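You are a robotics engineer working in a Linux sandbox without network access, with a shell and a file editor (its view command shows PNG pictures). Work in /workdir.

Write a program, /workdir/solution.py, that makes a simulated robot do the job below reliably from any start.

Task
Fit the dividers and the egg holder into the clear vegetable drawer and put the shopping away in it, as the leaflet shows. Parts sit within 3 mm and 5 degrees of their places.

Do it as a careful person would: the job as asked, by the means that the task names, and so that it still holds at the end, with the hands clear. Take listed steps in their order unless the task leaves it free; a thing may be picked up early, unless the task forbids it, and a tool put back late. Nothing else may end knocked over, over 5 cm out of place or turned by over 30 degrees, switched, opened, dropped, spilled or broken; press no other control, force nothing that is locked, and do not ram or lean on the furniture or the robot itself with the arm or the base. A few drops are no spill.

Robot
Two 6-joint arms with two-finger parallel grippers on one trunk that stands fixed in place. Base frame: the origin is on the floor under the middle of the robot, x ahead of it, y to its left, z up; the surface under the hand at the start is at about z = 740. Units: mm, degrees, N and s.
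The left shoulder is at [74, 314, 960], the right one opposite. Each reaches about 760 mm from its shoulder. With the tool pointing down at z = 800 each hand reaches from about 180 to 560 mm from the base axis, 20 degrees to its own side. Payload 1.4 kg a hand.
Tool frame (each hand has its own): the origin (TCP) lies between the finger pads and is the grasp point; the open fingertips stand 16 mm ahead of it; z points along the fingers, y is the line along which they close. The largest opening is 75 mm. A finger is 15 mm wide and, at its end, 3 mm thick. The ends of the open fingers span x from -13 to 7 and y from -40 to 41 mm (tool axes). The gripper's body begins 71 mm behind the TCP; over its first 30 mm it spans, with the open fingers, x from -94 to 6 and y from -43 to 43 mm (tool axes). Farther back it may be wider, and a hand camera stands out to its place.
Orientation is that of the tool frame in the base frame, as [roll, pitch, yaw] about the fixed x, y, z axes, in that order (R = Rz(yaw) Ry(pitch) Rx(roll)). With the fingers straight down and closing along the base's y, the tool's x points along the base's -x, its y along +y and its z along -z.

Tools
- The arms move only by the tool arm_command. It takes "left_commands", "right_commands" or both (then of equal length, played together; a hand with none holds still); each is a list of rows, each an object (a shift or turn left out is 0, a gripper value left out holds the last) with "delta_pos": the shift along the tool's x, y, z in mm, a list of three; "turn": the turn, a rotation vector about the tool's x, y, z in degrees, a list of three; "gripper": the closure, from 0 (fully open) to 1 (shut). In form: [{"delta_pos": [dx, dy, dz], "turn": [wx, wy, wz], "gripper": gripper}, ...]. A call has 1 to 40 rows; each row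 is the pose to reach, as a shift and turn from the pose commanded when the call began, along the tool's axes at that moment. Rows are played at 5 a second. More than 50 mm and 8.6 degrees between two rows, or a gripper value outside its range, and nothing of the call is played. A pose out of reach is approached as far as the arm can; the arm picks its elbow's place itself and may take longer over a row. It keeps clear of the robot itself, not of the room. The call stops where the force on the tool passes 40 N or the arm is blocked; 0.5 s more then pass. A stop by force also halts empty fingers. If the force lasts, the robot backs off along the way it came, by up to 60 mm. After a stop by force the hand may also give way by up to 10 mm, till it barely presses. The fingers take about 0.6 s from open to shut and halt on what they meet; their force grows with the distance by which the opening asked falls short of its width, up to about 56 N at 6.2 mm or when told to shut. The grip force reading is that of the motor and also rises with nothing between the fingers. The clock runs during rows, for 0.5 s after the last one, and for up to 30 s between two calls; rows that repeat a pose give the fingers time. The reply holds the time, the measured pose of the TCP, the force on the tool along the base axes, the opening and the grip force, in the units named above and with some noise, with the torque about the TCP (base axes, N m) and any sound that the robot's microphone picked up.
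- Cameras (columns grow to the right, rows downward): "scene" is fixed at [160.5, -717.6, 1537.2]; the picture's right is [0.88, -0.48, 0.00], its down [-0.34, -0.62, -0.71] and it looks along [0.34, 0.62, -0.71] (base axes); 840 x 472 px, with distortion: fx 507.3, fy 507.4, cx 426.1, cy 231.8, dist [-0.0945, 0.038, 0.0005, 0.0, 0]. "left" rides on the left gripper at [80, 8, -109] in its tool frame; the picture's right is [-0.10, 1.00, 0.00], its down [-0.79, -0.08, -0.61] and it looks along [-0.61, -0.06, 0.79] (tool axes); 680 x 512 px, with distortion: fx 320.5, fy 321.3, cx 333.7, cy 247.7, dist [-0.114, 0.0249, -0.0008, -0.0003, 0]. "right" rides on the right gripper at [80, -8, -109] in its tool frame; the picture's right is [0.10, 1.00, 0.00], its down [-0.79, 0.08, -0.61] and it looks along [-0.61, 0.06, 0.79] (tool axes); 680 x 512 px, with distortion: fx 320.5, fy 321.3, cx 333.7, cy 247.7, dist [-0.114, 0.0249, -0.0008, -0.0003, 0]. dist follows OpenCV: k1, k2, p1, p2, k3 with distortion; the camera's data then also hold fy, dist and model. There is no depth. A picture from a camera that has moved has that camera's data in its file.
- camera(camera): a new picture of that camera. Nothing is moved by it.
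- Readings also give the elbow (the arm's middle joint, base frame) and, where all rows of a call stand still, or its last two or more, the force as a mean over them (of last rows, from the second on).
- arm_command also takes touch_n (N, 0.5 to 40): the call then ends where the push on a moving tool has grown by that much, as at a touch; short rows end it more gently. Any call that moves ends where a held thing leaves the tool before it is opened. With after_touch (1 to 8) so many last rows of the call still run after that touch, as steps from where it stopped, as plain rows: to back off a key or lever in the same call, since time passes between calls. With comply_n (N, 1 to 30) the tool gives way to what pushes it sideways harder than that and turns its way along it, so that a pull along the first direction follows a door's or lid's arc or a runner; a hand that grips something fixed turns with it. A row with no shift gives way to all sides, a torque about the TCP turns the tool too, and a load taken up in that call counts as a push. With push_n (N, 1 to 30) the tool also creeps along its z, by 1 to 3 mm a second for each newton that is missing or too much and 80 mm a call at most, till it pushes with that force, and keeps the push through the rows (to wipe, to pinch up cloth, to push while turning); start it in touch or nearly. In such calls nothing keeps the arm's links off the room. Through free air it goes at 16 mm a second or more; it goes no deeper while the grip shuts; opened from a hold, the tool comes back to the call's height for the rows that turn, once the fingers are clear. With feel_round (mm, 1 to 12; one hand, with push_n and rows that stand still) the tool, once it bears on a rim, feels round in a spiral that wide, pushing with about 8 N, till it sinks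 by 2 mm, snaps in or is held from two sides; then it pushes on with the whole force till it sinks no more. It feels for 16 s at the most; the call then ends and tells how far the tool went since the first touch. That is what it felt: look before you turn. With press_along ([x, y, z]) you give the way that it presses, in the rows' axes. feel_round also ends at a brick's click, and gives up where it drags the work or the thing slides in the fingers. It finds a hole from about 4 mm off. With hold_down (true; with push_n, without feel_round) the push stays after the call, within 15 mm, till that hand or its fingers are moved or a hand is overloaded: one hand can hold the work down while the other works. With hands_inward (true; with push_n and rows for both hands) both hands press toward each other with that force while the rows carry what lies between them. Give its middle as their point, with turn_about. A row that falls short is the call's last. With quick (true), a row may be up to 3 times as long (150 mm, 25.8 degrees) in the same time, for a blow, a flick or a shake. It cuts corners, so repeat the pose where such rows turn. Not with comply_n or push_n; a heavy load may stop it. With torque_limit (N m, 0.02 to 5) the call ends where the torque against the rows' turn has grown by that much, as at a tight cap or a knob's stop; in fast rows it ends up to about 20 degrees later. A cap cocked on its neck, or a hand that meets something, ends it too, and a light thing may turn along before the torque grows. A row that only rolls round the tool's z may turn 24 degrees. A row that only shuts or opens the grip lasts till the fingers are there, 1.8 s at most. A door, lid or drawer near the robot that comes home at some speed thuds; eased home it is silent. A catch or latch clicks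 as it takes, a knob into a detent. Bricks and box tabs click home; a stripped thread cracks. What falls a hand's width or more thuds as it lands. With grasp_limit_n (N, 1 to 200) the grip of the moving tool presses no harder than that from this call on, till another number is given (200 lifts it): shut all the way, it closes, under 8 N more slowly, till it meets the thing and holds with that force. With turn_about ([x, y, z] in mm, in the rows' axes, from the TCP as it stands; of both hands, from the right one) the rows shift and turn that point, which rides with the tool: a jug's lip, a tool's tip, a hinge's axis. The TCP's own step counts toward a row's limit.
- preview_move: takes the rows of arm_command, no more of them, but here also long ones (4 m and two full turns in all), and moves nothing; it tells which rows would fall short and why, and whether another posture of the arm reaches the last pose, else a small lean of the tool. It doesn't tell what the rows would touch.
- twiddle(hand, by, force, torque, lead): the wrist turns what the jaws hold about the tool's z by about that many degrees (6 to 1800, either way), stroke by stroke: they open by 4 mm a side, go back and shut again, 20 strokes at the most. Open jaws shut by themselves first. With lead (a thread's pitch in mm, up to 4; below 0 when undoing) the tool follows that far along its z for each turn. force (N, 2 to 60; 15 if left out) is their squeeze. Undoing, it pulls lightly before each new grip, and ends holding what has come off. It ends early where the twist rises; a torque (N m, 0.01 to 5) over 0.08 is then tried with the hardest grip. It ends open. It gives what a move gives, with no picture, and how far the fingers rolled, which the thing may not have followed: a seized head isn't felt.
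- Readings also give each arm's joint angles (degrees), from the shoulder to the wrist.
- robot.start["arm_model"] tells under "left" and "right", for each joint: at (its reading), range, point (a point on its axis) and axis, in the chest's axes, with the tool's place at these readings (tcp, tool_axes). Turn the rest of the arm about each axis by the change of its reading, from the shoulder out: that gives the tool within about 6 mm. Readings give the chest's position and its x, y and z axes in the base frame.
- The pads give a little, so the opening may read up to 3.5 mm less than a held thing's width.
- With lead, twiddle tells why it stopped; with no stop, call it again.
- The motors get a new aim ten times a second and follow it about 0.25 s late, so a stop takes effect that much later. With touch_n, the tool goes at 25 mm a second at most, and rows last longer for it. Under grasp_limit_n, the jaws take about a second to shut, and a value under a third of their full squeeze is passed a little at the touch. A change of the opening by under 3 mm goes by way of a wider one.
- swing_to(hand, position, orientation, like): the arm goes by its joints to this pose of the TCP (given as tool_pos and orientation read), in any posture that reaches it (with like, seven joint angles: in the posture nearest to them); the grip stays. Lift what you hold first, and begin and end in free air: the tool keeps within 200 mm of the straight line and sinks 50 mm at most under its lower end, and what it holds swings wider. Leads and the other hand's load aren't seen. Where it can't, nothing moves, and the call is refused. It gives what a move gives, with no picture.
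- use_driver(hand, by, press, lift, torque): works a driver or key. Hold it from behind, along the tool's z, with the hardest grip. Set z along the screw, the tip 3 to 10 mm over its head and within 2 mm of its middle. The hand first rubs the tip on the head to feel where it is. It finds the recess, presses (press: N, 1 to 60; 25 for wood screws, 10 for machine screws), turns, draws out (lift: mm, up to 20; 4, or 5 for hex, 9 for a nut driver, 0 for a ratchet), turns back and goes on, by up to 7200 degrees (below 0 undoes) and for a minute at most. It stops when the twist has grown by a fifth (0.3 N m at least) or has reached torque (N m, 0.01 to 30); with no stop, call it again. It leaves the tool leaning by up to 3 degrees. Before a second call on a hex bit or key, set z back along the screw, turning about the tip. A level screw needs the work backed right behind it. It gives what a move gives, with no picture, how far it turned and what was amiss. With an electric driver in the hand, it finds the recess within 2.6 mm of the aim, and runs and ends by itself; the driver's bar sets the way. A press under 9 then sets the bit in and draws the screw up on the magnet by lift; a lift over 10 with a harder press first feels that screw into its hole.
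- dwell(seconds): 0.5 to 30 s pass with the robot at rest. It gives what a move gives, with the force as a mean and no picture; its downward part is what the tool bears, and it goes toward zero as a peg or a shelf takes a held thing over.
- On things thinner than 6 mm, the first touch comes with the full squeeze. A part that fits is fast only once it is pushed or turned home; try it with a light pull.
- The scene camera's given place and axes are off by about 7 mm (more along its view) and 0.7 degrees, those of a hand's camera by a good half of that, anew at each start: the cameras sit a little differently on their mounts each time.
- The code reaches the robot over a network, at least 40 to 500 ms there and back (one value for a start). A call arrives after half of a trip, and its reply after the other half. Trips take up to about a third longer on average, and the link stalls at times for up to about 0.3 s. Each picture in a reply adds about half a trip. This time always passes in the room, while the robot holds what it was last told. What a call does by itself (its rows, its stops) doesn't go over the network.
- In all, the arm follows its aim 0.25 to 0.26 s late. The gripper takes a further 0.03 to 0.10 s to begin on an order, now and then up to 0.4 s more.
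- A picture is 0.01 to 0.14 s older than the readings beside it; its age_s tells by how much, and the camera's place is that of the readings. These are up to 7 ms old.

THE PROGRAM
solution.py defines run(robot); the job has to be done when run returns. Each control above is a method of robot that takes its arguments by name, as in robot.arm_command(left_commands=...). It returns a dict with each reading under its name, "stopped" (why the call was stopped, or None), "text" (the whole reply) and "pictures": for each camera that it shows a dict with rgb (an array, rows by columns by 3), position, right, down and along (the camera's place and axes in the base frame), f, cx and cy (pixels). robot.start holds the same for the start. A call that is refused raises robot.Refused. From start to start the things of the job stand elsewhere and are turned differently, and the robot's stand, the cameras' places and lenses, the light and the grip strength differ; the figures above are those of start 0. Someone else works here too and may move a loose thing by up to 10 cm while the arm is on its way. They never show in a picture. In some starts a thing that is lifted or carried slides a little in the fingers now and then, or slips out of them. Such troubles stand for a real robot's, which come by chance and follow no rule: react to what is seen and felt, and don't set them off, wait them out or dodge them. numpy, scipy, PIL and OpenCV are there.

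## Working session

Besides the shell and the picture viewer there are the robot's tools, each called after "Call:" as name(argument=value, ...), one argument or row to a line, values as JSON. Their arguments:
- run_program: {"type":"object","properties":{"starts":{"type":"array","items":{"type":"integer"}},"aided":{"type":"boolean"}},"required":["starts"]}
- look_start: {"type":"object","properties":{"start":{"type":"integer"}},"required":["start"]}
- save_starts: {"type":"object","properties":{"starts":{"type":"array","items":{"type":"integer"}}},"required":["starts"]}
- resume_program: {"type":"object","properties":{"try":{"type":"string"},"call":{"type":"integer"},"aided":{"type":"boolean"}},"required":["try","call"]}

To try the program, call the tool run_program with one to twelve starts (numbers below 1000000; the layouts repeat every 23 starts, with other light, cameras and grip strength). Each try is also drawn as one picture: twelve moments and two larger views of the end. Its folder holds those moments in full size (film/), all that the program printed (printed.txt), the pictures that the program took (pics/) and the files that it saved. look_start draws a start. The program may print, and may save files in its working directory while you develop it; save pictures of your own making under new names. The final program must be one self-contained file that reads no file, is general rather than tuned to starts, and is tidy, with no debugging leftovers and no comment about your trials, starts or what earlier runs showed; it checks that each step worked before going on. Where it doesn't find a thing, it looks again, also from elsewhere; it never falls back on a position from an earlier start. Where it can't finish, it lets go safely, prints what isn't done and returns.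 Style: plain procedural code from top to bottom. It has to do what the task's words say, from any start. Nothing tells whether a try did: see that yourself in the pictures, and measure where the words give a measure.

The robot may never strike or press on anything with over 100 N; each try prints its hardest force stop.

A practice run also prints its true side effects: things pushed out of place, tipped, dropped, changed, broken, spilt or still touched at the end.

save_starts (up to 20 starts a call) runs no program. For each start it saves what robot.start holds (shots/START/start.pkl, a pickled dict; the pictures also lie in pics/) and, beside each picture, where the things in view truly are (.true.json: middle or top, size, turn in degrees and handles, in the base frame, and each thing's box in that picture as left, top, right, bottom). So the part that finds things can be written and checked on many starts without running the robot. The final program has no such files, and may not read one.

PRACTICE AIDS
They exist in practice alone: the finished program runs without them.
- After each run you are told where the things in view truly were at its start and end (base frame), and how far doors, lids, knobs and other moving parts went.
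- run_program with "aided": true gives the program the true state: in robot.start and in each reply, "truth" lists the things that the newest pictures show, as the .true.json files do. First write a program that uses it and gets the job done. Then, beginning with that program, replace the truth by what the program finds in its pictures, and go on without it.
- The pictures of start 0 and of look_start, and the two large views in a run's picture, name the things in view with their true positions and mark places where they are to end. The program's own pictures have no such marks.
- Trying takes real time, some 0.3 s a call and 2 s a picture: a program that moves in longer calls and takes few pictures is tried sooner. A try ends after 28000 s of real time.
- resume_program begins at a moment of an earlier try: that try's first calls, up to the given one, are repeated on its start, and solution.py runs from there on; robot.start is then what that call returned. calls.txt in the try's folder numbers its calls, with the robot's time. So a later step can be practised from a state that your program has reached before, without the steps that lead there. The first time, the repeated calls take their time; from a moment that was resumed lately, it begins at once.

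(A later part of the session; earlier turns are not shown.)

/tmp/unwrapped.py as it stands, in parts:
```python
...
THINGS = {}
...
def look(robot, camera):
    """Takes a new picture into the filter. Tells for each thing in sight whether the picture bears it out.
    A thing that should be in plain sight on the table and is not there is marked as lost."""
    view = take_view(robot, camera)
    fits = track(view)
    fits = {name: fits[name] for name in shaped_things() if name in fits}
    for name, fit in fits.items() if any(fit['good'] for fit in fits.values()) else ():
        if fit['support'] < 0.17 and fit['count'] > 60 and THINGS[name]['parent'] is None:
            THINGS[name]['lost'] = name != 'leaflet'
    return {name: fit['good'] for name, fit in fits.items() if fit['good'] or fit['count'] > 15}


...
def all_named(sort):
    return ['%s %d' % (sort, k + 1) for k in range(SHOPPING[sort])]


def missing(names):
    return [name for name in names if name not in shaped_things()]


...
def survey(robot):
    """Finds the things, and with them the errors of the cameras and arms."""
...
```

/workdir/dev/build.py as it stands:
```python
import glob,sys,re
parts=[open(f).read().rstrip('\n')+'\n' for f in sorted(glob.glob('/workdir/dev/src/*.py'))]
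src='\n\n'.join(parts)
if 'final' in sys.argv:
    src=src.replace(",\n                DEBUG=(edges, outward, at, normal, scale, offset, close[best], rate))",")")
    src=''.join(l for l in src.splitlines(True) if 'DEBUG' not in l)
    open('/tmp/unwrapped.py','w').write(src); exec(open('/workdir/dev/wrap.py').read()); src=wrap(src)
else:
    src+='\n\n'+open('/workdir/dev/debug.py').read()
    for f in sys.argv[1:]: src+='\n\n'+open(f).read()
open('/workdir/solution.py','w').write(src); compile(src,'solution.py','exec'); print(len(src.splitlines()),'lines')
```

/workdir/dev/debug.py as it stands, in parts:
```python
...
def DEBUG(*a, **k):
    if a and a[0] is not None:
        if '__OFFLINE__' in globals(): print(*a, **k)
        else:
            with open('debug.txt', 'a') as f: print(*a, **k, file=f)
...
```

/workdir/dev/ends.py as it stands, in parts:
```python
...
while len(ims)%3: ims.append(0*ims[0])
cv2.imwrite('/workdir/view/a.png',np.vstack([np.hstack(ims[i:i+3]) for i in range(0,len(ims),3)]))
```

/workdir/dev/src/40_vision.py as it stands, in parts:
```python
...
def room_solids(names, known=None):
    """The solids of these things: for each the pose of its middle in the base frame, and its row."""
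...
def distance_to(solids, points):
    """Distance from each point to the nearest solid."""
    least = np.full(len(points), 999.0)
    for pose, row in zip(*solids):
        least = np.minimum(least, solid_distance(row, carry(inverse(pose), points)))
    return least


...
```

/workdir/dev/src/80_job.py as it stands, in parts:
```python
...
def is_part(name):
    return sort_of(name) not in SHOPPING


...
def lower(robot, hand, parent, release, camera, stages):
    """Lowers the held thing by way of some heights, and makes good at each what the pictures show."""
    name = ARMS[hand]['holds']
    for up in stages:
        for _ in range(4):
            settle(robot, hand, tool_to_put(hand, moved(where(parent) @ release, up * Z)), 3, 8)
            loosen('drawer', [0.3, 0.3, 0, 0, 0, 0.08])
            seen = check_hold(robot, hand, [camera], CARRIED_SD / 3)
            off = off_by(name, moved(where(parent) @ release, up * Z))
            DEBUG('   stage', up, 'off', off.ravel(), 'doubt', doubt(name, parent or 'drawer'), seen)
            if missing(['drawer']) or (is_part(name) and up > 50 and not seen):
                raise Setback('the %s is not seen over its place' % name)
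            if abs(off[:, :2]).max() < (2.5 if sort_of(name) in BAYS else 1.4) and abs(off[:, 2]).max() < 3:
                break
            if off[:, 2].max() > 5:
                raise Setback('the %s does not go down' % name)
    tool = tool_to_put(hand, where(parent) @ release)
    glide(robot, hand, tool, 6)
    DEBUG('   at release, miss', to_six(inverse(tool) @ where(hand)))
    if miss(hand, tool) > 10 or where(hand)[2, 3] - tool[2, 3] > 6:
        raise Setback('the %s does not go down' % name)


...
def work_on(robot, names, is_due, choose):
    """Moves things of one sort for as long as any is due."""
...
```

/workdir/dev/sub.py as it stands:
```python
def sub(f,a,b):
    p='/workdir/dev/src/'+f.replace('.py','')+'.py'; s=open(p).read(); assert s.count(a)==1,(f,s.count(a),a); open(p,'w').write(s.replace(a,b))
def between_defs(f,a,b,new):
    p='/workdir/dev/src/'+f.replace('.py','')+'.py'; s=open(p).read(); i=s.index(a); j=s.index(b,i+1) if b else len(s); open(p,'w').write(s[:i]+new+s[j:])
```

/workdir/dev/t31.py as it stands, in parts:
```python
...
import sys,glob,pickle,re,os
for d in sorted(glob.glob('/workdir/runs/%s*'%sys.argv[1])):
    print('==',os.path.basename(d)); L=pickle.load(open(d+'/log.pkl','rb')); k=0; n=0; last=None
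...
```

Call:
run_program(
  starts=[200,201,202,203,204,205,206,207,208],
)

```text
start 200: the program ran to its end; ended at 1214 s after 695 calls; force stops 0; side effects: none; picture: runs/030_start200/film.png
truly, at the start (base frame, mm): vegetable drawer middle [494.0, -110.0, 782.0], turned -90.0 degrees; long divider middle [303.0, -96.0, 780.0], turned -86.0 degrees; cross divider middle [251.0, 36.0, 780.0], turned -86.0 degrees; cross divider middle [271.0, -234.0, 780.0], turned -86.0 degrees; short divider middle [261.0, -99.0, 780.0], turned -86.0 degrees; egg holder middle [385.0, 240.0, 765.0], turned 0.0 degrees; brown egg middle [635.0, 299.0, 768.0], turned 99.0 degrees; brown egg middle [375.0, 351.0, 768.0], turned 104.0 degrees; brown egg middle [514.0, 378.0, 768.0], turned 77.0 degrees; brown egg middle [560.0, 163.0, 779.0], turned -88.0 degrees; brown egg middle [665.0, 200.0, 768.0], turned -97.0 degrees; brown egg middle [416.0, 126.0, 768.0], turned 95.0 degrees; mandarin middle [399.0, -405.0, 760.0], turned -103.0 degrees; mandarin middle [716.0, -485.0, 760.0], turned -162.0 degrees; mandarin middle [541.0, -350.0, 760.0], turned 4.0 degrees; mandarin middle [574.0, -576.0, 760.0], turned 16.0 degrees
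truly, at the end (base frame, mm): vegetable drawer middle [494.0, -109.0, 782.0], turned -90.0 degrees; long divider middle [543.0, -109.0, 779.0], turned -90.0 degrees; cross divider middle [461.0, -172.0, 779.0], turned 180.0 degrees; cross divider middle [460.0, -48.0, 779.0], turned -180.0 degrees; short divider middle [581.0, -161.0, 779.0], turned -179.0 degrees; egg holder middle [461.0, 16.0, 769.0], turned 90.0 degrees; brown egg middle [461.0, -10.0, 782.0], turned 14.0 degrees; brown egg middle [414.0, 43.0, 781.0], turned 105.0 degrees; brown egg middle [414.0, -11.0, 782.0], turned -16.0 degrees; brown egg middle [461.0, 43.0, 781.0], turned -164.0 degrees; brown egg middle [507.0, 43.0, 783.0], turned -155.0 degrees; brown egg middle [506.0, -10.0, 782.0], turned 138.0 degrees; mandarin middle [424.0, -141.0, 764.0], turned 66.0 degrees; mandarin middle [500.0, -92.0, 764.0], turned -72.0 degrees; mandarin middle [486.0, -142.0, 764.0], turned 173.0 degrees; mandarin middle [430.0, -87.0, 764.0], turned -136.0 degrees
setback with the egg: the egg 4 is not where it was
everything is in its place

start 201: the program ran to its end; ended at 1147 s after 577 calls; force stops 0; side effects: none; picture: runs/030_start201/film.png
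truly, at the start (base frame, mm): vegetable drawer middle [465.0, -144.0, 782.0], turned -88.0 degrees; long divider middle [289.0, -151.0, 780.0], turned -91.0 degrees; cross divider middle [248.0, -15.0, 780.0], turned -91.0 degrees; cross divider middle [245.0, -285.0, 780.0], turned -91.0 degrees; short divider middle [247.0, -150.0, 780.0], turned -91.0 degrees; egg holder middle [386.0, 185.0, 765.0], turned 2.0 degrees; brown egg middle [487.0, 125.0, 779.0], turned -90.0 degrees; brown egg middle [661.0, 136.0, 768.0], turned 3.0 degrees; brown egg middle [486.0, 352.0, 768.0], turned 11.0 degrees; brown egg middle [553.0, 125.0, 779.0], turned -90.0 degrees; brown egg middle [640.0, 317.0, 768.0], turned -169.0 degrees; brown egg middle [643.0, 203.0, 768.0], turned 87.0 degrees; mandarin middle [393.0, -394.0, 760.0], turned 179.0 degrees; mandarin middle [664.0, -544.0, 760.0], turned 15.0 degrees; mandarin middle [587.0, -426.0, 760.0], turned -1.0 degrees; mandarin middle [387.0, -636.0, 760.0], turned 161.0 degrees
truly, at the end (base frame, mm): vegetable drawer middle [465.0, -144.0, 782.0], turned -88.0 degrees; long divider middle [514.0, -143.0, 779.0], turned -88.0 degrees; cross divider middle [436.0, -207.0, 779.0], turned -178.0 degrees; cross divider middle [431.0, -83.0, 779.0], turned 2.0 degrees; short divider middle [555.0, -192.0, 779.0], turned -178.0 degrees; egg holder middle [430.0, -21.0, 769.0], turned 91.0 degrees; brown egg middle [476.0, 8.0, 781.0], turned -44.0 degrees; brown egg middle [430.0, -47.0, 781.0], turned -44.0 degrees; brown egg middle [382.0, 5.0, 781.0], turned 46.0 degrees; brown egg middle [383.0, -49.0, 783.0], turned -173.0 degrees; brown egg middle [476.0, -47.0, 782.0], turned 164.0 degrees; brown egg middle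 [429.0, 8.0, 782.0], turned 13.0 degrees; mandarin middle [466.0, -177.0, 764.0], turned -38.0 degrees; mandarin middle [471.0, -119.0, 764.0], turned 97.0 degrees; mandarin middle [399.0, -172.0, 764.0], turned -179.0 degrees; mandarin middle [398.0, -118.0, 764.0], turned -37.0 degrees
setback with the egg: the fingers met something on their way to the egg 5
setback with the egg: the egg 6 has to be taken in another way
everything is in its place

start 202: the program ran to its end; ended at 1184 s after 623 calls; force stops 0; side effects: none; picture: runs/030_start202/film.png
truly, at the start (base frame, mm): vegetable drawer middle [530.0, 28.0, 782.0], turned -91.0 degrees; long divider middle [349.0, 9.0, 780.0], turned -91.0 degrees; cross divider middle [309.0, 145.0, 780.0], turned -91.0 degrees; cross divider middle [304.0, -125.0, 780.0], turned -91.0 degrees; short divider middle [307.0, 10.0, 780.0], turned -91.0 degrees; egg holder middle [450.0, 352.0, 765.0], turned 2.0 degrees; brown egg middle [552.0, 274.0, 779.0], turned -90.0 degrees; brown egg middle [521.0, 484.0, 768.0], turned 47.0 degrees; brown egg middle [552.0, 406.0, 779.0], turned -90.0 degrees; brown egg middle [640.0, 499.0, 768.0], turned 100.0 degrees; brown egg middle [704.0, 254.0, 768.0], turned -168.0 degrees; brown egg middle [717.0, 361.0, 768.0], turned -52.0 degrees; mandarin middle [523.0, -395.0, 760.0], turned -61.0 degrees; mandarin middle [669.0, -331.0, 760.0], turned -1.0 degrees; mandarin middle [518.0, -246.0, 760.0], turned 1.0 degrees; mandarin middle [650.0, -503.0, 760.0], turned -57.0 degrees
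truly, at the end (base frame, mm): vegetable drawer middle [530.0, 28.0, 782.0], turned -91.0 degrees; long divider middle [578.0, 28.0, 779.0], turned -91.0 degrees; cross divider middle [497.0, -33.0, 779.0], turned 179.0 degrees; cross divider middle [500.0, 92.0, 779.0], turned -1.0 degrees; short divider middle [617.0, -26.0, 779.0], turned 178.0 degrees; egg holder middle [500.0, 154.0, 769.0], turned -92.0 degrees; brown egg middle [548.0, 179.0, 783.0], turned -62.0 degrees; brown egg middle [546.0, 125.0, 783.0], turned -5.0 degrees; brown egg middle [453.0, 128.0, 781.0], turned 163.0 degrees; brown egg middle [502.0, 180.0, 782.0], turned 162.0 degrees; brown egg middle [454.0, 182.0, 782.0], turned -129.0 degrees; brown egg middle [500.0, 129.0, 782.0], turned -156.0 degrees; mandarin middle [530.0, -4.0, 764.0], turned -14.0 degrees; mandarin middle [464.0, 53.0, 764.0], turned 113.0 degrees; mandarin middle [467.0, -2.0, 764.0], turned 119.0 degrees; mandarin middle [534.0, 53.0, 764.0], turned 21.0 degrees
everything is in its place

start 203: the program ran to its end; ended at 1274 s after 567 calls; force stops 0; side effects: none; picture: runs/030_start203/film.png
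truly, at the start (base frame, mm): vegetable drawer middle [512.0, 53.0, 782.0], turned -90.0 degrees; long divider middle [347.0, 37.0, 780.0], turned -90.0 degrees; cross divider middle [304.0, 171.0, 780.0], turned -90.0 degrees; cross divider middle [306.0, -99.0, 780.0], turned -90.0 degrees; short divider middle [305.0, 36.0, 780.0], turned -90.0 degrees; egg holder middle [436.0, 381.0, 765.0], turned -3.0 degrees; brown egg middle [551.0, 321.0, 779.0], turned -88.0 degrees; brown egg middle [664.0, 535.0, 768.0], turned 36.0 degrees; brown egg middle [451.0, 522.0, 768.0], turned 18.0 degrees; brown egg middle [617.0, 323.0, 779.0], turned -88.0 degrees; brown egg middle [691.0, 321.0, 768.0], turned 54.0 degrees; brown egg middle [703.0, 455.0, 768.0], turned -142.0 degrees; mandarin middle [651.0, -498.0, 760.0], turned -158.0 degrees; mandarin middle [539.0, -385.0, 760.0], turned -174.0 degrees; mandarin middle [517.0, -233.0, 760.0], turned -11.0 degrees; mandarin middle [645.0, -222.0, 760.0], turned -87.0 degrees
truly, at the end (base frame, mm): vegetable drawer middle [512.0, 53.0, 782.0], turned -90.0 degrees; long divider middle [561.0, 53.0, 779.0], turned -90.0 degrees; cross divider middle [480.0, -9.0, 779.0], turned 0.0 degrees; cross divider middle [478.0, 116.0, 779.0], turned 0.0 degrees; short divider middle [599.0, 2.0, 779.0], turned -179.0 degrees; egg holder middle [480.0, 178.0, 769.0], turned -91.0 degrees; brown egg middle [433.0, 205.0, 781.0], turned 15.0 degrees; brown egg middle [481.0, 204.0, 782.0], turned 100.0 degrees; brown egg middle [527.0, 204.0, 782.0], turned 53.0 degrees; brown egg middle [433.0, 151.0, 783.0], turned 180.0 degrees; brown egg middle [526.0, 151.0, 782.0], turned 16.0 degrees; brown egg middle [480.0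, 153.0, 782.0], turned 113.0 degrees; mandarin middle [519.0, 78.0, 764.0], turned -79.0 degrees; mandarin middle [508.0, 24.0, 764.0], turned -124.0 degrees; mandarin middle [441.0, 22.0, 764.0], turned -12.0 degrees; mandarin middle [446.0, 81.0, 764.0], turned 33.0 degrees
setback with the bottle: the right arm stopped: stopped in row 6 (right hand): the held thing left the tool; the commanded pose is now the measured one
everything is in its place

start 204: the program ran to its end; ended at 1576 s after 708 calls; force stops 0; side effects: none; picture: runs/030_start204/film.png
truly, at the start (base frame, mm): vegetable drawer middle [540.0, -145.0, 782.0], turned -87.0 degrees; long divider middle [359.0, -179.0, 780.0], turned -88.0 degrees; cross divider middle [312.0, -46.0, 780.0], turned -88.0 degrees; cross divider middle [322.0, -315.0, 780.0], turned -88.0 degrees; short divider middle [317.0, -180.0, 780.0], turned -88.0 degrees; egg holder middle [418.0, 163.0, 765.0], turned 0.0 degrees; brown egg middle [693.0, 169.0, 768.0], turned 73.0 degrees; brown egg middle [668.0, 342.0, 768.0], turned 158.0 degrees; brown egg middle [467.0, 340.0, 768.0], turned -176.0 degrees; brown egg middle [608.0, 101.0, 779.0], turned -89.0 degrees; brown egg middle [699.0, 242.0, 768.0], turned -65.0 degrees; brown egg middle [555.0, 349.0, 768.0], turned -161.0 degrees; mandarin middle [549.0, -641.0, 760.0], turned -15.0 degrees; mandarin middle [666.0, -607.0, 760.0], turned 110.0 degrees; mandarin middle [534.0, -424.0, 760.0], turned 101.0 degrees; mandarin middle [779.0, -456.0, 760.0], turned -103.0 degrees
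truly, at the end (base frame, mm): vegetable drawer middle [540.0, -144.0, 782.0], turned -87.0 degrees; long divider middle [588.0, -141.0, 779.0], turned -87.0 degrees; cross divider middle [510.0, -208.0, 779.0], turned -177.0 degrees; cross divider middle [503.0, -83.0, 779.0], turned 3.0 degrees; short divider middle [629.0, -191.0, 779.0], turned -178.0 degrees; egg holder middle [499.0, -21.0, 769.0], turned 94.0 degrees; brown egg middle [501.0, -49.0, 782.0], turned -10.0 degrees; brown egg middle [547.0, -45.0, 782.0], turned 138.0 degrees; brown egg middle [454.0, -51.0, 782.0], turned 114.0 degrees; brown egg middle [544.0, 8.0, 782.0], turned -14.0 degrees; brown egg middle [450.0, 3.0, 781.0], turned -100.0 degrees; brown egg middle [498.0, 7.0, 782.0], turned 106.0 degrees; mandarin middle [469.0, -117.0, 764.0], turned 139.0 degrees; mandarin middle [538.0, -126.0, 764.0], turned -148.0 degrees; mandarin middle [477.0, -175.0, 764.0], turned -56.0 degrees; mandarin middle [548.0, -176.0, 764.0], turned -99.0 degrees
setback with the egg: the egg 6 is not where it was
everything is in its place

start 205: the program ran to its end; ended at 1197 s after 640 calls; force stops 0; side effects: none; picture: runs/030_start205/film.png
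truly, at the start (base frame, mm): vegetable drawer middle [537.0, 56.0, 782.0], turned -87.0 degrees; long divider middle [361.0, 53.0, 780.0], turned -93.0 degrees; cross divider middle [326.0, 190.0, 780.0], turned -93.0 degrees; cross divider middle [312.0, -79.0, 780.0], turned -93.0 degrees; short divider middle [319.0, 55.0, 780.0], turned -93.0 degrees; egg holder middle [436.0, 529.0, 765.0], turned -169.0 degrees; brown egg middle [549.0, 309.0, 779.0], turned -91.0 degrees; brown egg middle [689.0, 313.0, 768.0], turned -170.0 degrees; brown egg middle [445.0, 348.0, 768.0], turned -64.0 degrees; brown egg middle [610.0, 532.0, 768.0], turned 104.0 degrees; brown egg middle [694.0, 461.0, 768.0], turned 174.0 degrees; brown egg middle [617.0, 440.0, 779.0], turned -91.0 degrees; mandarin middle [662.0, -197.0, 760.0], turned 5.0 degrees; mandarin middle [581.0, -243.0, 760.0], turned -77.0 degrees; mandarin middle [731.0, -317.0, 760.0], turned -170.0 degrees; mandarin middle [276.0, -223.0, 760.0], turned 171.0 degrees
truly, at the end (base frame, mm): vegetable drawer middle [537.0, 56.0, 782.0], turned -87.0 degrees; long divider middle [585.0, 59.0, 779.0], turned -87.0 degrees; cross divider middle [506.0, -7.0, 779.0], turned 3.0 degrees; cross divider middle [500.0, 117.0, 779.0], turned 3.0 degrees; short divider middle [627.0, 8.0, 779.0], turned 3.0 degrees; egg holder middle [500.0, 180.0, 769.0], turned 92.0 degrees; brown egg middle [454.0, 152.0, 783.0], turned -178.0 degrees; brown egg middle [498.0, 206.0, 782.0], turned -71.0 degrees; brown egg middle [451.0, 206.0, 782.0], turned -15.0 degrees; brown egg middle [546.0, 209.0, 781.0], turned 107.0 degrees; brown egg middle [501.0, 153.0, 782.0], turned 78.0 degrees; brown egg middle [548.0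, 155.0, 783.0], turned -147.0 degrees; mandarin middle [468.0, 82.0, 764.0], turned -17.0 degrees; mandarin middle [539.0, 24.0, 764.0], turned -64.0 degrees; mandarin middle [535.0, 75.0, 764.0], turned -107.0 degrees; mandarin middle [473.0, 24.0, 764.0], turned 124.0 degrees
everything is in its place

start 206: the program ran to its end; ended at 1585 s after 803 calls; force stops 0; side effects: none; picture: runs/030_start206/film.png
truly, at the start (base frame, mm): vegetable drawer middle [552.0, 8.0, 782.0], turned -83.0 degrees; long divider middle [347.0, -7.0, 780.0], turned -90.0 degrees; cross divider middle [305.0, 128.0, 780.0], turned -90.0 degrees; cross divider middle [305.0, -142.0, 780.0], turned -90.0 degrees; short divider middle [305.0, -7.0, 780.0], turned -90.0 degrees; egg holder middle [413.0, 314.0, 765.0], turned -3.0 degrees; brown egg middle [536.0, 275.0, 779.0], turned -91.0 degrees; brown egg middle [600.0, 493.0, 768.0], turned 36.0 degrees; brown egg middle [426.0, 455.0, 768.0], turned 137.0 degrees; brown egg middle [712.0, 266.0, 768.0], turned 53.0 degrees; brown egg middle [603.0, 340.0, 779.0], turned -91.0 degrees; brown egg middle [531.0, 488.0, 768.0], turned -179.0 degrees; mandarin middle [472.0, -393.0, 760.0], turned -15.0 degrees; mandarin middle [793.0, -273.0, 760.0], turned 46.0 degrees; mandarin middle [583.0, -268.0, 760.0], turned -46.0 degrees; mandarin middle [704.0, -274.0, 760.0], turned -85.0 degrees
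truly, at the end (base frame, mm): vegetable drawer middle [552.0, 8.0, 782.0], turned -83.0 degrees; long divider middle [599.0, 15.0, 779.0], turned -83.0 degrees; cross divider middle [511.0, 66.0, 779.0], turned 7.0 degrees; cross divider middle [526.0, -58.0, 779.0], turned -172.0 degrees; short divider middle [643.0, -32.0, 779.0], turned -173.0 degrees; egg holder middle [504.0, 129.0, 769.0], turned -83.0 degrees; brown egg middle [536.0, 275.0, 779.0], turned -91.0 degrees; brown egg middle [600.0, 493.0, 768.0], turned 36.0 degrees; brown egg middle [426.0, 455.0, 768.0], turned 137.0 degrees; brown egg middle [539.0, 341.0, 778.0], turned 64.0 degrees; brown egg middle [603.0, 340.0, 779.0], turned -91.0 degrees; brown egg middle [531.0, 488.0, 768.0], turned -179.0 degrees; mandarin middle [472.0, -393.0, 760.0], turned -15.0 degrees; mandarin middle [793.0, -273.0, 760.0], turned 46.0 degrees; mandarin middle [583.0, -268.0, 760.0], turned -46.0 degrees; mandarin middle [704.0, -274.0, 760.0], turned -85.0 degrees
n over its place
again: the egg 5 is not seen over its place
again: the egg 5 is not seen over its place
setback with the egg: the egg 5 is not seen over its place
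again: the egg 5 is not seen over its place
again: the egg 5 is not seen over its place
setback with the egg: the egg 5 is not seen over its place
again: the egg 5 is not seen over its place
again: the egg 5 is not seen over its place
setback with the egg: the egg 5 is not seen over its place
again: the egg 5 is not seen over its place
again: the egg 5 is not seen over its place
setback with the egg: the egg 5 is not seen over its place
again: the egg 5 is not seen over its place
again: the egg 5 is not seen over its place
setback with the egg: the egg 5 is not seen over its place
again: the egg 5 is not seen over its place
again: the egg 5 is not seen over its place
setback with the egg: the egg 5 is not seen over its place
again: the egg 5 is not seen over its place
again: the egg 5 is not seen over its place
setback with the egg: the egg 5 is not seen over its place
again: the egg 5 is not seen over its place
again: the egg 5 is not seen over its place
setback with the egg: the egg 5 is not seen over its place
again: the egg 5 is not seen over its place
again: the egg 5 is not seen over its place
setback with the egg: the egg 5 is not seen over its place
again: the egg 5 is not seen over its place
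again: the egg 5 is not seen over its place
setback with the egg: the egg 5 is not seen over its place
again: the egg 5 is not seen over its place
again: the egg 5 is not seen over its place
setback with the egg: the egg 5 is not seen over its place
again: the egg 5 is not seen over its place
again: the egg 5 is not seen over its place
setback with the egg: the egg 5 is not seen over its place
again: the egg 5 is not seen over its place
again: the egg 5 is not seen over its place
setback with the egg: the egg 5 is not seen over its place
again: the egg 5 is not seen over its place
again: the egg 5 is not seen over its place
setback with the egg: the egg 5 is not seen over its place
again: the egg 5 is not seen over its place
again: the egg 5 is not seen over its place
given up: the egg 5 is not seen over its place
again: the egg 5 is not seen over its place
again: the egg 5 is not seen over its place
given up: the egg 5 is not seen over its place
not done: egg 1, egg 2, egg 3, egg 4, egg 5, egg 6, mandarin 1, mandarin 2, mandarin 3, mandarin 4, rice cake 1, rice cake 2, radish 1, bottle 1, bottle 2

start 207: the program ran to its end; ended at 1277 s after 722 calls; force stops 0; side effects: none; picture: runs/030_start207/film.png
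truly, at the start (base frame, mm): vegetable drawer middle [522.0, 68.0, 782.0], turned -90.0 degrees; long divider middle [355.0, 47.0, 780.0], turned -89.0 degrees; cross divider middle [311.0, 181.0, 780.0], turned -89.0 degrees; cross divider middle [314.0, -89.0, 780.0], turned -89.0 degrees; short divider middle [313.0, 46.0, 780.0], turned -89.0 degrees; egg holder middle [443.0, 421.0, 765.0], turned 0.0 degrees; brown egg middle [546.0, 316.0, 779.0], turned -90.0 degrees; brown egg middle [545.0, 382.0, 779.0], turned -90.0 degrees; brown egg middle [589.0, 547.0, 768.0], turned 158.0 degrees; brown egg middle [708.0, 357.0, 768.0], turned 96.0 degrees; brown egg middle [717.0, 465.0, 768.0], turned -116.0 degrees; brown egg middle [511.0, 534.0, 768.0], turned -73.0 degrees; mandarin middle [682.0, -177.0, 760.0], turned -107.0 degrees; mandarin middle [713.0, -300.0, 760.0], turned -121.0 degrees; mandarin middle [571.0, -192.0, 760.0], turned 54.0 degrees; mandarin middle [617.0, -324.0, 760.0], turned 144.0 degrees
truly, at the end (base frame, mm): vegetable drawer middle [521.0, 70.0, 782.0], turned -90.0 degrees; long divider middle [570.0, 71.0, 779.0], turned -90.0 degrees; cross divider middle [486.0, 8.0, 779.0], turned 0.0 degrees; cross divider middle [487.0, 134.0, 779.0], turned 0.0 degrees; short divider middle [608.0, 18.0, 779.0], turned -2.0 degrees; egg holder middle [490.0, 196.0, 769.0], turned -90.0 degrees; brown egg middle [537.0, 222.0, 781.0], turned -46.0 degrees; brown egg middle [536.0, 168.0, 782.0], turned -106.0 degrees; brown egg middle [490.0, 223.0, 782.0], turned -161.0 degrees; brown egg middle [490.0, 168.0, 782.0], turned 46.0 degrees; brown egg middle [441.0, 224.0, 782.0], turned -128.0 degrees; brown egg middle [442.0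, 168.0, 782.0], turned 171.0 degrees; mandarin middle [457.0, 88.0, 764.0], turned -37.0 degrees; mandarin middle [523.0, 89.0, 764.0], turned -51.0 degrees; mandarin middle [462.0, 36.0, 764.0], turned 135.0 degrees; mandarin middle [524.0, 36.0, 764.0], turned 164.0 degrees
again: there is no room to put the egg 6 down
again: there is no room to put the egg 6 down
setback with the egg: there is no room to put the egg 6 down
everything is in its place

start 208: the program ran to its end; ended at 1328 s after 745 calls; force stops 0; side effects: none; picture: runs/030_start208/film.png
truly, at the start (base frame, mm): vegetable drawer middle [473.0, -38.0, 782.0], turned -90.0 degrees; long divider middle [289.0, -39.0, 780.0], turned -93.0 degrees; cross divider middle [253.0, 98.0, 780.0], turned -93.0 degrees; cross divider middle [240.0, -172.0, 780.0], turned -93.0 degrees; short divider middle [247.0, -37.0, 780.0], turned -93.0 degrees; egg holder middle [357.0, 304.0, 765.0], turned 174.0 degrees; brown egg middle [466.0, 222.0, 779.0], turned -92.0 degrees; brown egg middle [656.0, 318.0, 768.0], turned 91.0 degrees; brown egg middle [488.0, 442.0, 768.0], turned -142.0 degrees; brown egg middle [645.0, -31.0, 768.0], turned -1.0 degrees; brown egg middle [660.0, 250.0, 768.0], turned 121.0 degrees; brown egg middle [572.0, 436.0, 768.0], turned -32.0 degrees; mandarin middle [635.0, -541.0, 760.0], turned -63.0 degrees; mandarin middle [504.0, -565.0, 760.0], turned -158.0 degrees; mandarin middle [632.0, -298.0, 760.0], turned 65.0 degrees; mandarin middle [382.0, -472.0, 760.0], turned -167.0 degrees
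truly, at the end (base frame, mm): vegetable drawer middle [473.0, -38.0, 782.0], turned -90.0 degrees; long divider middle [522.0, -38.0, 779.0], turned -90.0 degrees; cross divider middle [439.0, -101.0, 779.0], turned 180.0 degrees; cross divider middle [439.0, 24.0, 779.0], turned 0.0 degrees; short divider middle [559.0, -90.0, 779.0], turned -179.0 degrees; egg holder middle [441.0, 88.0, 769.0], turned 90.0 degrees; brown egg middle [394.0, 115.0, 781.0], turned 15.0 degrees; brown egg middle [441.0, 115.0, 781.0], turned 135.0 degrees; brown egg middle [394.0, 61.0, 781.0], turned 135.0 degrees; brown egg middle [634.0, -116.0, 761.0], turned -8.0 degrees; brown egg middle [442.0, 61.0, 782.0], turned 46.0 degrees; brown egg middle [488.0, 61.0, 781.0], turned -76.0 degrees; mandarin middle [465.0, -20.0, 764.0], turned 24.0 degrees; mandarin middle [408.0, -66.0, 764.0], turned 62.0 degrees; mandarin middle [405.0, -8.0, 764.0], turned 175.0 degrees; mandarin middle [479.0, -69.0, 764.0], turned -107.0 degrees
setback with the egg: the fingers did not close on the egg 2
not done: egg 2
```

```bash
cd /workdir; head -5 runs/030_start206/printed.txt; ls runs/030_start206/pics | grep -v json | sed -n '70,90p' | tr '\n' ' '; echo; grep -n camera runs/030_start208/calls.txt | sed -n '16,50p' | tr '\n' ';'; echo; ls runs/030_start208/pics | grep -v json | sed -n '18,60p' | tr '\n' ' '
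cat > dev/raw.py <<'EOF'
# python3 dev/raw.py RUN n,n,n [cols] [scale] -> view/a.png (raw pictures by file number)
import sys,glob,cv2,numpy as np
d=glob.glob('/workdir/runs/%s*'%sys.argv[1])[0]; cols=int(sys.argv[3]) if len(sys.argv)>3 else 3; s=float(sys.argv[4]) if len(sys.argv)>4 else .7
ims=[]
for n in sys.argv[2].split(','):
    f=[f for f in glob.glob(d+'/pics/%03d_*'%int(n)) if f.endswith('g')][0]
    im=cv2.resize(cv2.resize(cv2.imread(f),(680,512)),None,fx=s,fy=s,interpolation=cv2.INTER_AREA); cv2.putText(im,f.split('/')[-1][:-4],(5,20),0,.7,(255,255,0),2); ims.append(im)
while len(ims)%cols: ims.append(0*ims[0])
cv2.imwrite('/workdir/view/a.png',np.vstack([np.hstack(ims[i:i+cols]) for i in range(0,len(ims),cols)]))
EOF
```

```text
again: the egg 5 is not seen over its place
again: the egg 5 is not seen over its place
setback with the egg: the egg 5 is not seen over its place
again: the egg 5 is not seen over its place
again: the egg 5 is not seen over its place
268_left.png 270_left.png 273_left.png 275_left.png 280_left.png 284_left.png 287_left.png 290_left.png 293_left.png 296_left.png 299_left.png 301_left.png 303_left.png 306_left.png 309_left.png 312_left.png 314_left.png 317_left.png 320_left.png 324_left.png 327_left.png 
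52:52 76.3 s camera;57:57 118.7 s camera;59:59 120.9 s camera;63:63 126.1 s camera;71:71 139.0 s camera;74:74 143.3 s camera;77:77 149.4 s camera;82:82 162.1 s camera;85:85 166.7 s camera;88:88 170.8 s camera;91:91 174.5 s camera;94:94 178.8 s camera;97:97 183.6 s camera;100:100 187.4 s camera;103:103 191.3 s camera;107:107 199.3 s camera;110:110 204.0 s camera;113:113 208.0 s camera;116:116 211.7 s camera;119:119 216.0 s camera;122:122 220.9 s camera;125:125 224.6 s camera;128:128 228.5 s camera;133:133 248.7 s camera;136:136 253.0 s camera;139:139 259.1 s camera;144:144 271.4 s camera;147:147 276.1 s camera;150:150 280.2 s camera;153:153 283.9 s camera;156:156 288.1 s camera;159:159 293.0 s camera;162:162 296.7 s camera;165:165 300.6 s camera;169:169 308.6 s camera;
060_right.png 064_right.png 070_right.png 072_right.png 077_right.png 087_right.png 090_right.png 094_right.png 100_left.png 104_left.png 107_left.png 111_left.png 114_left.png 117_left.png 121_left.png 124_left.png 129_right.png 132_right.png 136_right.png 139_right.png 142_right.png 146_right.png 149_right.png 152_right.png 159_right.png 162_right.png 165_right.png 171_left.png 175_left.png 178_left.png 181_left.png 184_left.png 188_left.png 191_left.png 194_left.png 199_right.png 202_right.png 205_right.png 208_right.png 212_right.png 215_right.png 218_right.png 221_right.png 
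```

```bash
cd /workdir; python3 dev/raw.py 030_start208 60,64,70,72,77,87,90,94,100 3 0.7; cp view/a.png view/b.png;  ls runs/030_start206/pics | grep -v json | sed -n '52,76p' | tr '\n' ' '; python3 dev/raw.py 030_start206 $(ls runs/030_start206/pics | grep -v json | sed -n '64,75p' | cut -c1-3 | paste -sd,) 4 0.6
```

```text
195_right.png 197_right.png 207_right.png 208_left.png 210_left.png 212_left.png 215_left.png 218_left.png 222_left.png 231_left.png 233_left.png 241_left.png 243_left.png 247_left.png 251_left.png 254_left.png 262_left.png 264_left.png 268_left.png 270_left.png 273_left.png 275_left.png 280_left.png 284_left.png 287_left.png 
```

View /workdir/view/b.png

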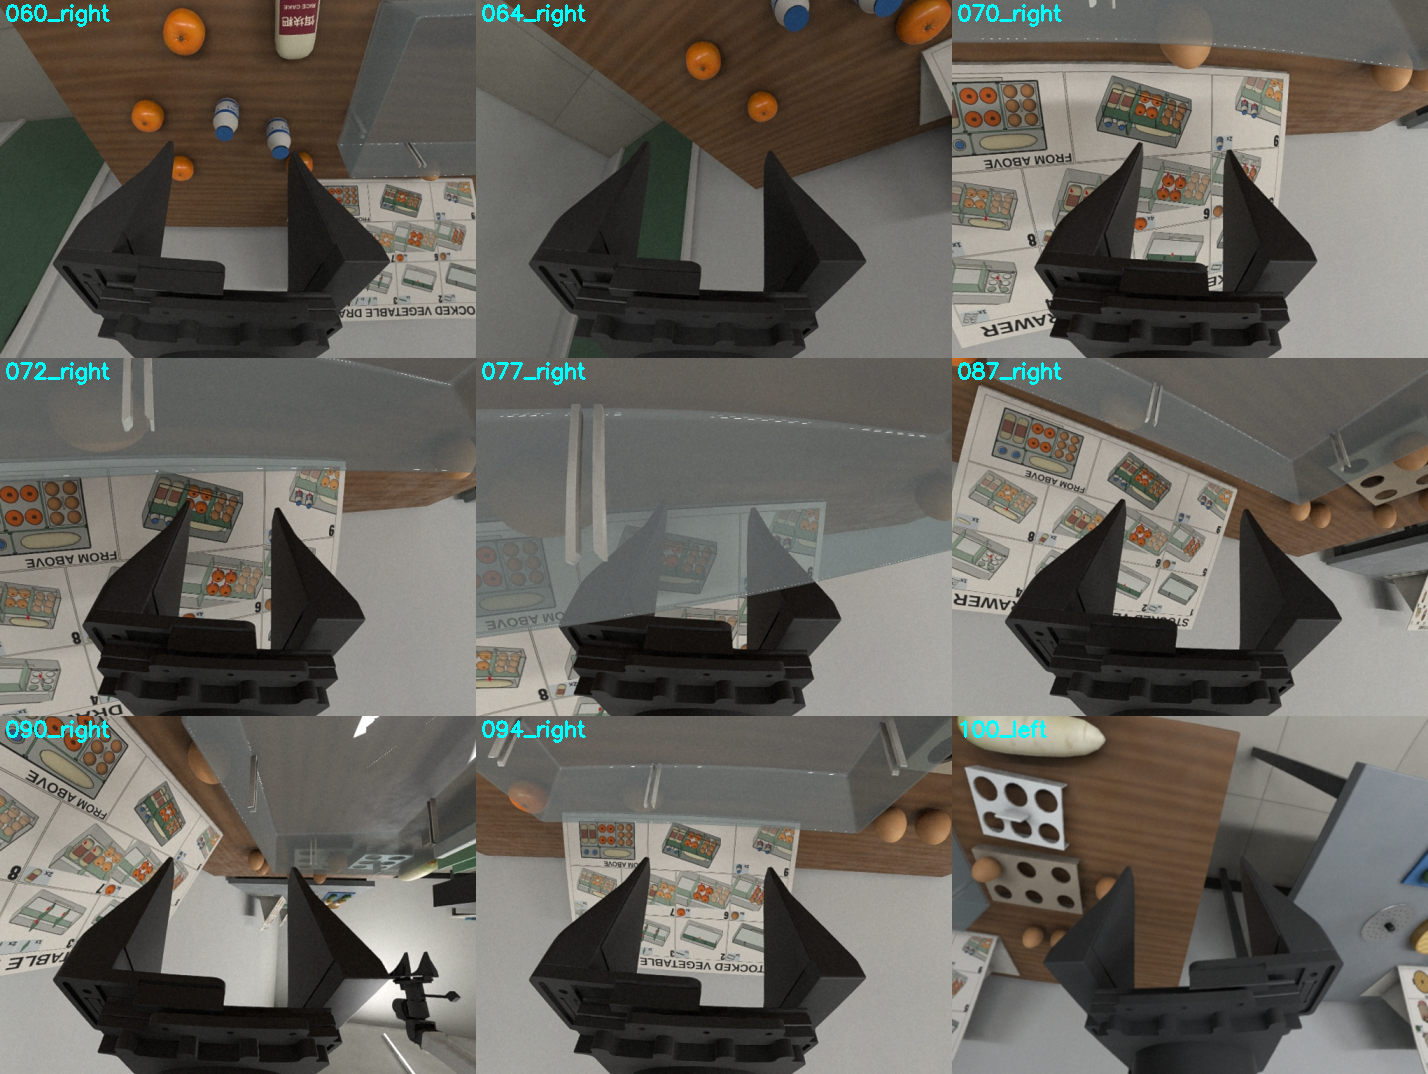

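View /workdir/view/a.png

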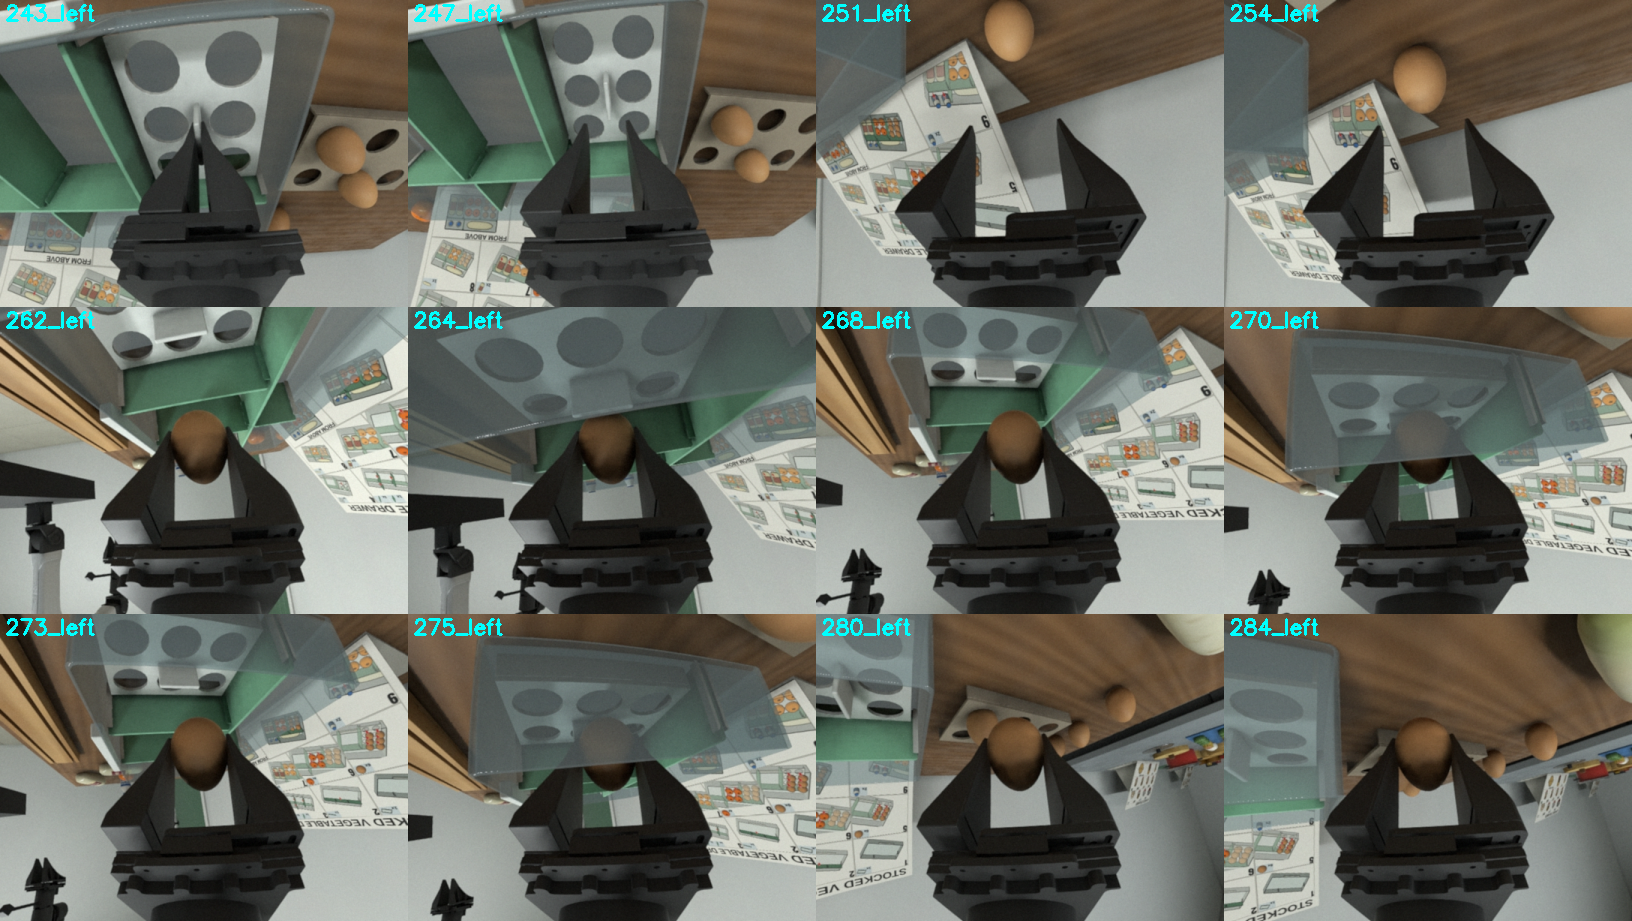

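```bash
cd /workdir; cat > /tmp/e6.py <<'EOF'
exec(open('/workdir/dev/sub.py').read())
sub('60_motion','''    for name, fit in fits.items() if any(fit['good'] for fit in fits.values()) else ():
        if fit['support'] < 0.17 and fit['count'] > 60 and THINGS[name]['parent'] is None:
            THINGS[name]['lost'] = name != 'leaflet'
            DEBUG('  GONE', name)
''','''    borne_out = [THINGS[name]['parent'] for name, fit in fits.items() if fit['good']]
    for name, fit in fits.items():
        absent = fit['support'] < 0.17 and fit['count'] > 60 and borne_out and name not in borne_out + ['leaflet']
        if absent and not THINGS[name]['parent'] and distance_to(room_solids([name]), view['pose'][None, :3, 3])[0] > 100:
            THINGS[name]['lost'] = True
            DEBUG('  GONE', name)
''')
sub('60_motion','''    A thing that should be in plain sight on the table and is not there is marked as lost."""''','''    A thing that should be in plain sight on the table and is not there, nor anything in it, is marked as lost."""''')
sub('80_job','''            if missing(['drawer']) or (is_part(name) and up > 50 and not seen):''','''            if (parent and missing(['drawer'])) or (is_part(name) and up > 50 and not seen):''')
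EOF
python3 /tmp/e6.py; grep -n -B6 -A8 "GONE" runs/025_start104/debug.txt runs/025_start102/debug.txt runs/023_start77/debug.txt | cut -d- -f2- | cut -c1-160
cat > dev/x_behind.py <<'EOF'
def do_job(robot):
    survey(robot)
    work_on(robot, all_named('egg'), behind_drawer, choose_nearer)
EOF
python3 dev/build.py dev/x_behind.py
```

```text
181-   ends [ 0.09 -0.03  0.3  -0.11 -0.48 -0.  ] in drawer [-39.69  98.04  15.29] True
182->> egg 6 to egg holder left cost 1.9 [0.9 0.5 0. ] at [634. 379.] grasp [-4.28 -0.76 29.59] tilt 25 call 179 view 78
183-  strays {'leaflet': np.float64(0.29), 'carton': np.float64(0.12)}
184-  v78 l: !egg4=0.20/1.2/41 !egg6=0.21/1.3/44
185-  strays {'leaflet': np.float64(0.15)}
186-  v79 l: !carn=0.04/1.2/87 !egg4=0.18/1.9/48 !egg6=0.22/0.8/47
runs/025_start104/debug.txt:187:  GONE carton
188-SETBACK the egg 6 is not where it was
189-  strays {'leaflet': np.float64(0.53), 'drawer': np.float64(0.52), 'long divider': np.float64(0.81), 'egg holder': np.float64(0.68), 'egg 1': np.float64(0.6
190-  v80 l: !leat=0.83/5.1/91
191-  v81 l: !egg4=0.40/0.4/14
192-carton 0.87(520,280,740,96,t0) 0.52(525,215,740,96,t0) 0.46(520,345,740,88,t0) 0.43(490,245,740,0,t0) 0.41(485,315,740,0,t0)
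193-  found carton [519.25 280.88 738.88] tilt 0 was [534.2  283.85 765.  ]
194-  v82 l: 
195-  v83 l: 
-
193-  v70 l: drar=0.73/0.7/141 !lonr=0.07/1.4/145 !egg3=0.10/0.3/10
194-   slid [ 0.  0. -0. -0. -0.  0.] doubt [39.02  1.49 18.87  0.94 31.03  1.56] cost 0.0 ['right', 'left'] False
195-  v71 r: !drar=0.34/3.6/165 !cro2=0.29/2.3/18 !egg5=0.23/0.7/22 !egg6=0.25/0.3/16
196-  v72 l: drar=0.74/2.9/147 !lonr=0.10/1.0/141 !egg3=0.14/0.5/11
197-   slid [-0.01  0.01  0.   -0.   -0.   -0.  ] doubt [41.12  1.55 19.88  0.98 32.7   1.64] cost 0.0 ['right', 'left'] False
198-  v73 r: !drar=0.16/0.9/160 !cro2=0.32/2.1/16 !egg5=0.20/0.3/25 !egg6=0.28/0.5/17
runs/025_start102/debug.txt:199:  GONE drawer
200-  v74 l: !lonr=0.13/1.1/146 !man2=0.04/0.1/17 !egg3=0.10/0.4/10
201-   slid [-0.01 -0.   -0.02  0.01  0.   -0.01] doubt [43.11  1.62 20.85  1.02 34.28  1.72] cost 0.0 ['right', 'left'] False
202-  v75 l: !lonr=0.13/1.2/137 !man2=0.04/0.2/16 !egg3=0.17/0.3/9
203-   stage 88 off [ 0.25  1.67  1.82  0.26  0.23 -0.26] doubt [44.92  1.7  21.72  1.05 35.72  1.78] False
204-AGAIN the long divider is not seen over its place
205-  v76 r: !cro2=0.32/1.9/17 !egg2=0.13/0.3/8 !egg5=0.20/0.8/22 !egg6=0.17/0.5/26
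206-  v77 l: !lonr=0.11/1.1/138 !man2=0.13/0.2/14 !egg3=0.08/0.5/10
207-   slid [ 0.    0.01  0.01 -0.   -0.   -0.  ] doubt [45.03  1.71 21.77  1.07 35.8   1.79] cost 0.0 ['right', 'left'] False
-
120-  v52 l: drar=0.69/0.8/157
121-   ends [-1.    0.01 -0.2  -0.19  0.07  0.03] in drawer [-39.26 -62.49   2.8 ] True
122->> egg holder to drawer left cost 0.5 [0.5 0.  0. ] at [420. 421.] grasp [-2.34  0.   45.81] tilt 5 call 123 view 53
123-  v53 l: 
124-  strays {'egg 6': np.float64(0.41)}
125-  v54 l: !eggr=0.03/1.1/302
runs/023_start77/debug.txt:126:  GONE egg holder
127-SETBACK the egg holder is not where it was
128-  v55 l: 
129-  v56 l: 
130-egg holder 0.89(450,410,740,96,t0) 0.46(455,370,740,96,t0) 0.30(465,435,740,8,t0) 0.29(470,395,740,8,t0) 0.23(425,430,740,8,t0)
131-  found egg holder [450.04 411.68 739.97] tilt 0 was [419.86 421.08 765.  ]
132->> egg holder to drawer left cost 0.5 [0.5 0.  0. ] at [450. 412.] grasp [-2.34  0.   45.81] tilt 5 call 136 view 57
133-  v57 l: 
134-  v58 l: 
2570 lines
```

Call:
run_program(
  starts=[208],
  aided=true,
)

```text
start 208: the program ran to its end; ended at 165 s after 86 calls; force stops 0; side effects: none; picture: runs/031_start208/film.png
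truly, at the start (base frame, mm): vegetable drawer middle [473.0, -38.0, 782.0], turned -90.0 degrees; long divider middle [289.0, -39.0, 780.0], turned -93.0 degrees; cross divider middle [253.0, 98.0, 780.0], turned -93.0 degrees; cross divider middle [240.0, -172.0, 780.0], turned -93.0 degrees; short divider middle [247.0, -37.0, 780.0], turned -93.0 degrees; egg holder middle [357.0, 304.0, 765.0], turned 174.0 degrees; brown egg middle [466.0, 222.0, 779.0], turned -92.0 degrees; brown egg middle [656.0, 318.0, 768.0], turned 91.0 degrees; brown egg middle [488.0, 442.0, 768.0], turned -142.0 degrees; brown egg middle [645.0, -31.0, 768.0], turned -1.0 degrees; brown egg middle [660.0, 250.0, 768.0], turned 121.0 degrees; brown egg middle [572.0, 436.0, 768.0], turned -32.0 degrees; mandarin middle [635.0, -541.0, 760.0], turned -63.0 degrees; mandarin middle [504.0, -565.0, 760.0], turned -158.0 degrees; mandarin middle [632.0, -298.0, 760.0], turned 65.0 degrees; mandarin middle [382.0, -472.0, 760.0], turned -167.0 degrees
truly, at the end (base frame, mm): vegetable drawer middle [473.0, -38.0, 782.0], turned -90.0 degrees; long divider middle [289.0, -39.0, 780.0], turned -93.0 degrees; cross divider middle [253.0, 98.0, 780.0], turned -93.0 degrees; cross divider middle [240.0, -172.0, 780.0], turned -93.0 degrees; short divider middle [247.0, -37.0, 780.0], turned -93.0 degrees; egg holder middle [357.0, 304.0, 765.0], turned 174.0 degrees; brown egg middle [656.0, 318.0, 768.0], turned 91.0 degrees; brown egg middle [488.0, 442.0, 768.0], turned -142.0 degrees; brown egg middle [482.0, -296.0, 768.0], turned -22.0 degrees; brown egg middle [660.0, 250.0, 768.0], turned 121.0 degrees; brown egg middle [572.0, 436.0, 768.0], turned -32.0 degrees; mandarin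 middle [635.0, -541.0, 760.0], turned -63.0 degrees; mandarin middle [504.0, -565.0, 760.0], turned -158.0 degrees; mandarin middle [632.0, -298.0, 760.0], turned 65.0 degrees; mandarin middle [382.0, -472.0, 760.0], turned -167.0 degrees; small rice cake pack middle [360.0, -332.0, 758.0], turned -89.0 degrees
not done: long divider, short divider, cross divider 1, cross divider 2, egg holder, egg 1, egg 2, egg 3, egg 4, egg 5, egg 6, mandarin 1, mandarin 2, mandarin 3, mandarin 4, rice cake 1, rice cake 2, radish 1, bottle 1, bottle 2
cpu 36 s, 282 MB, calls 60, views 24
```

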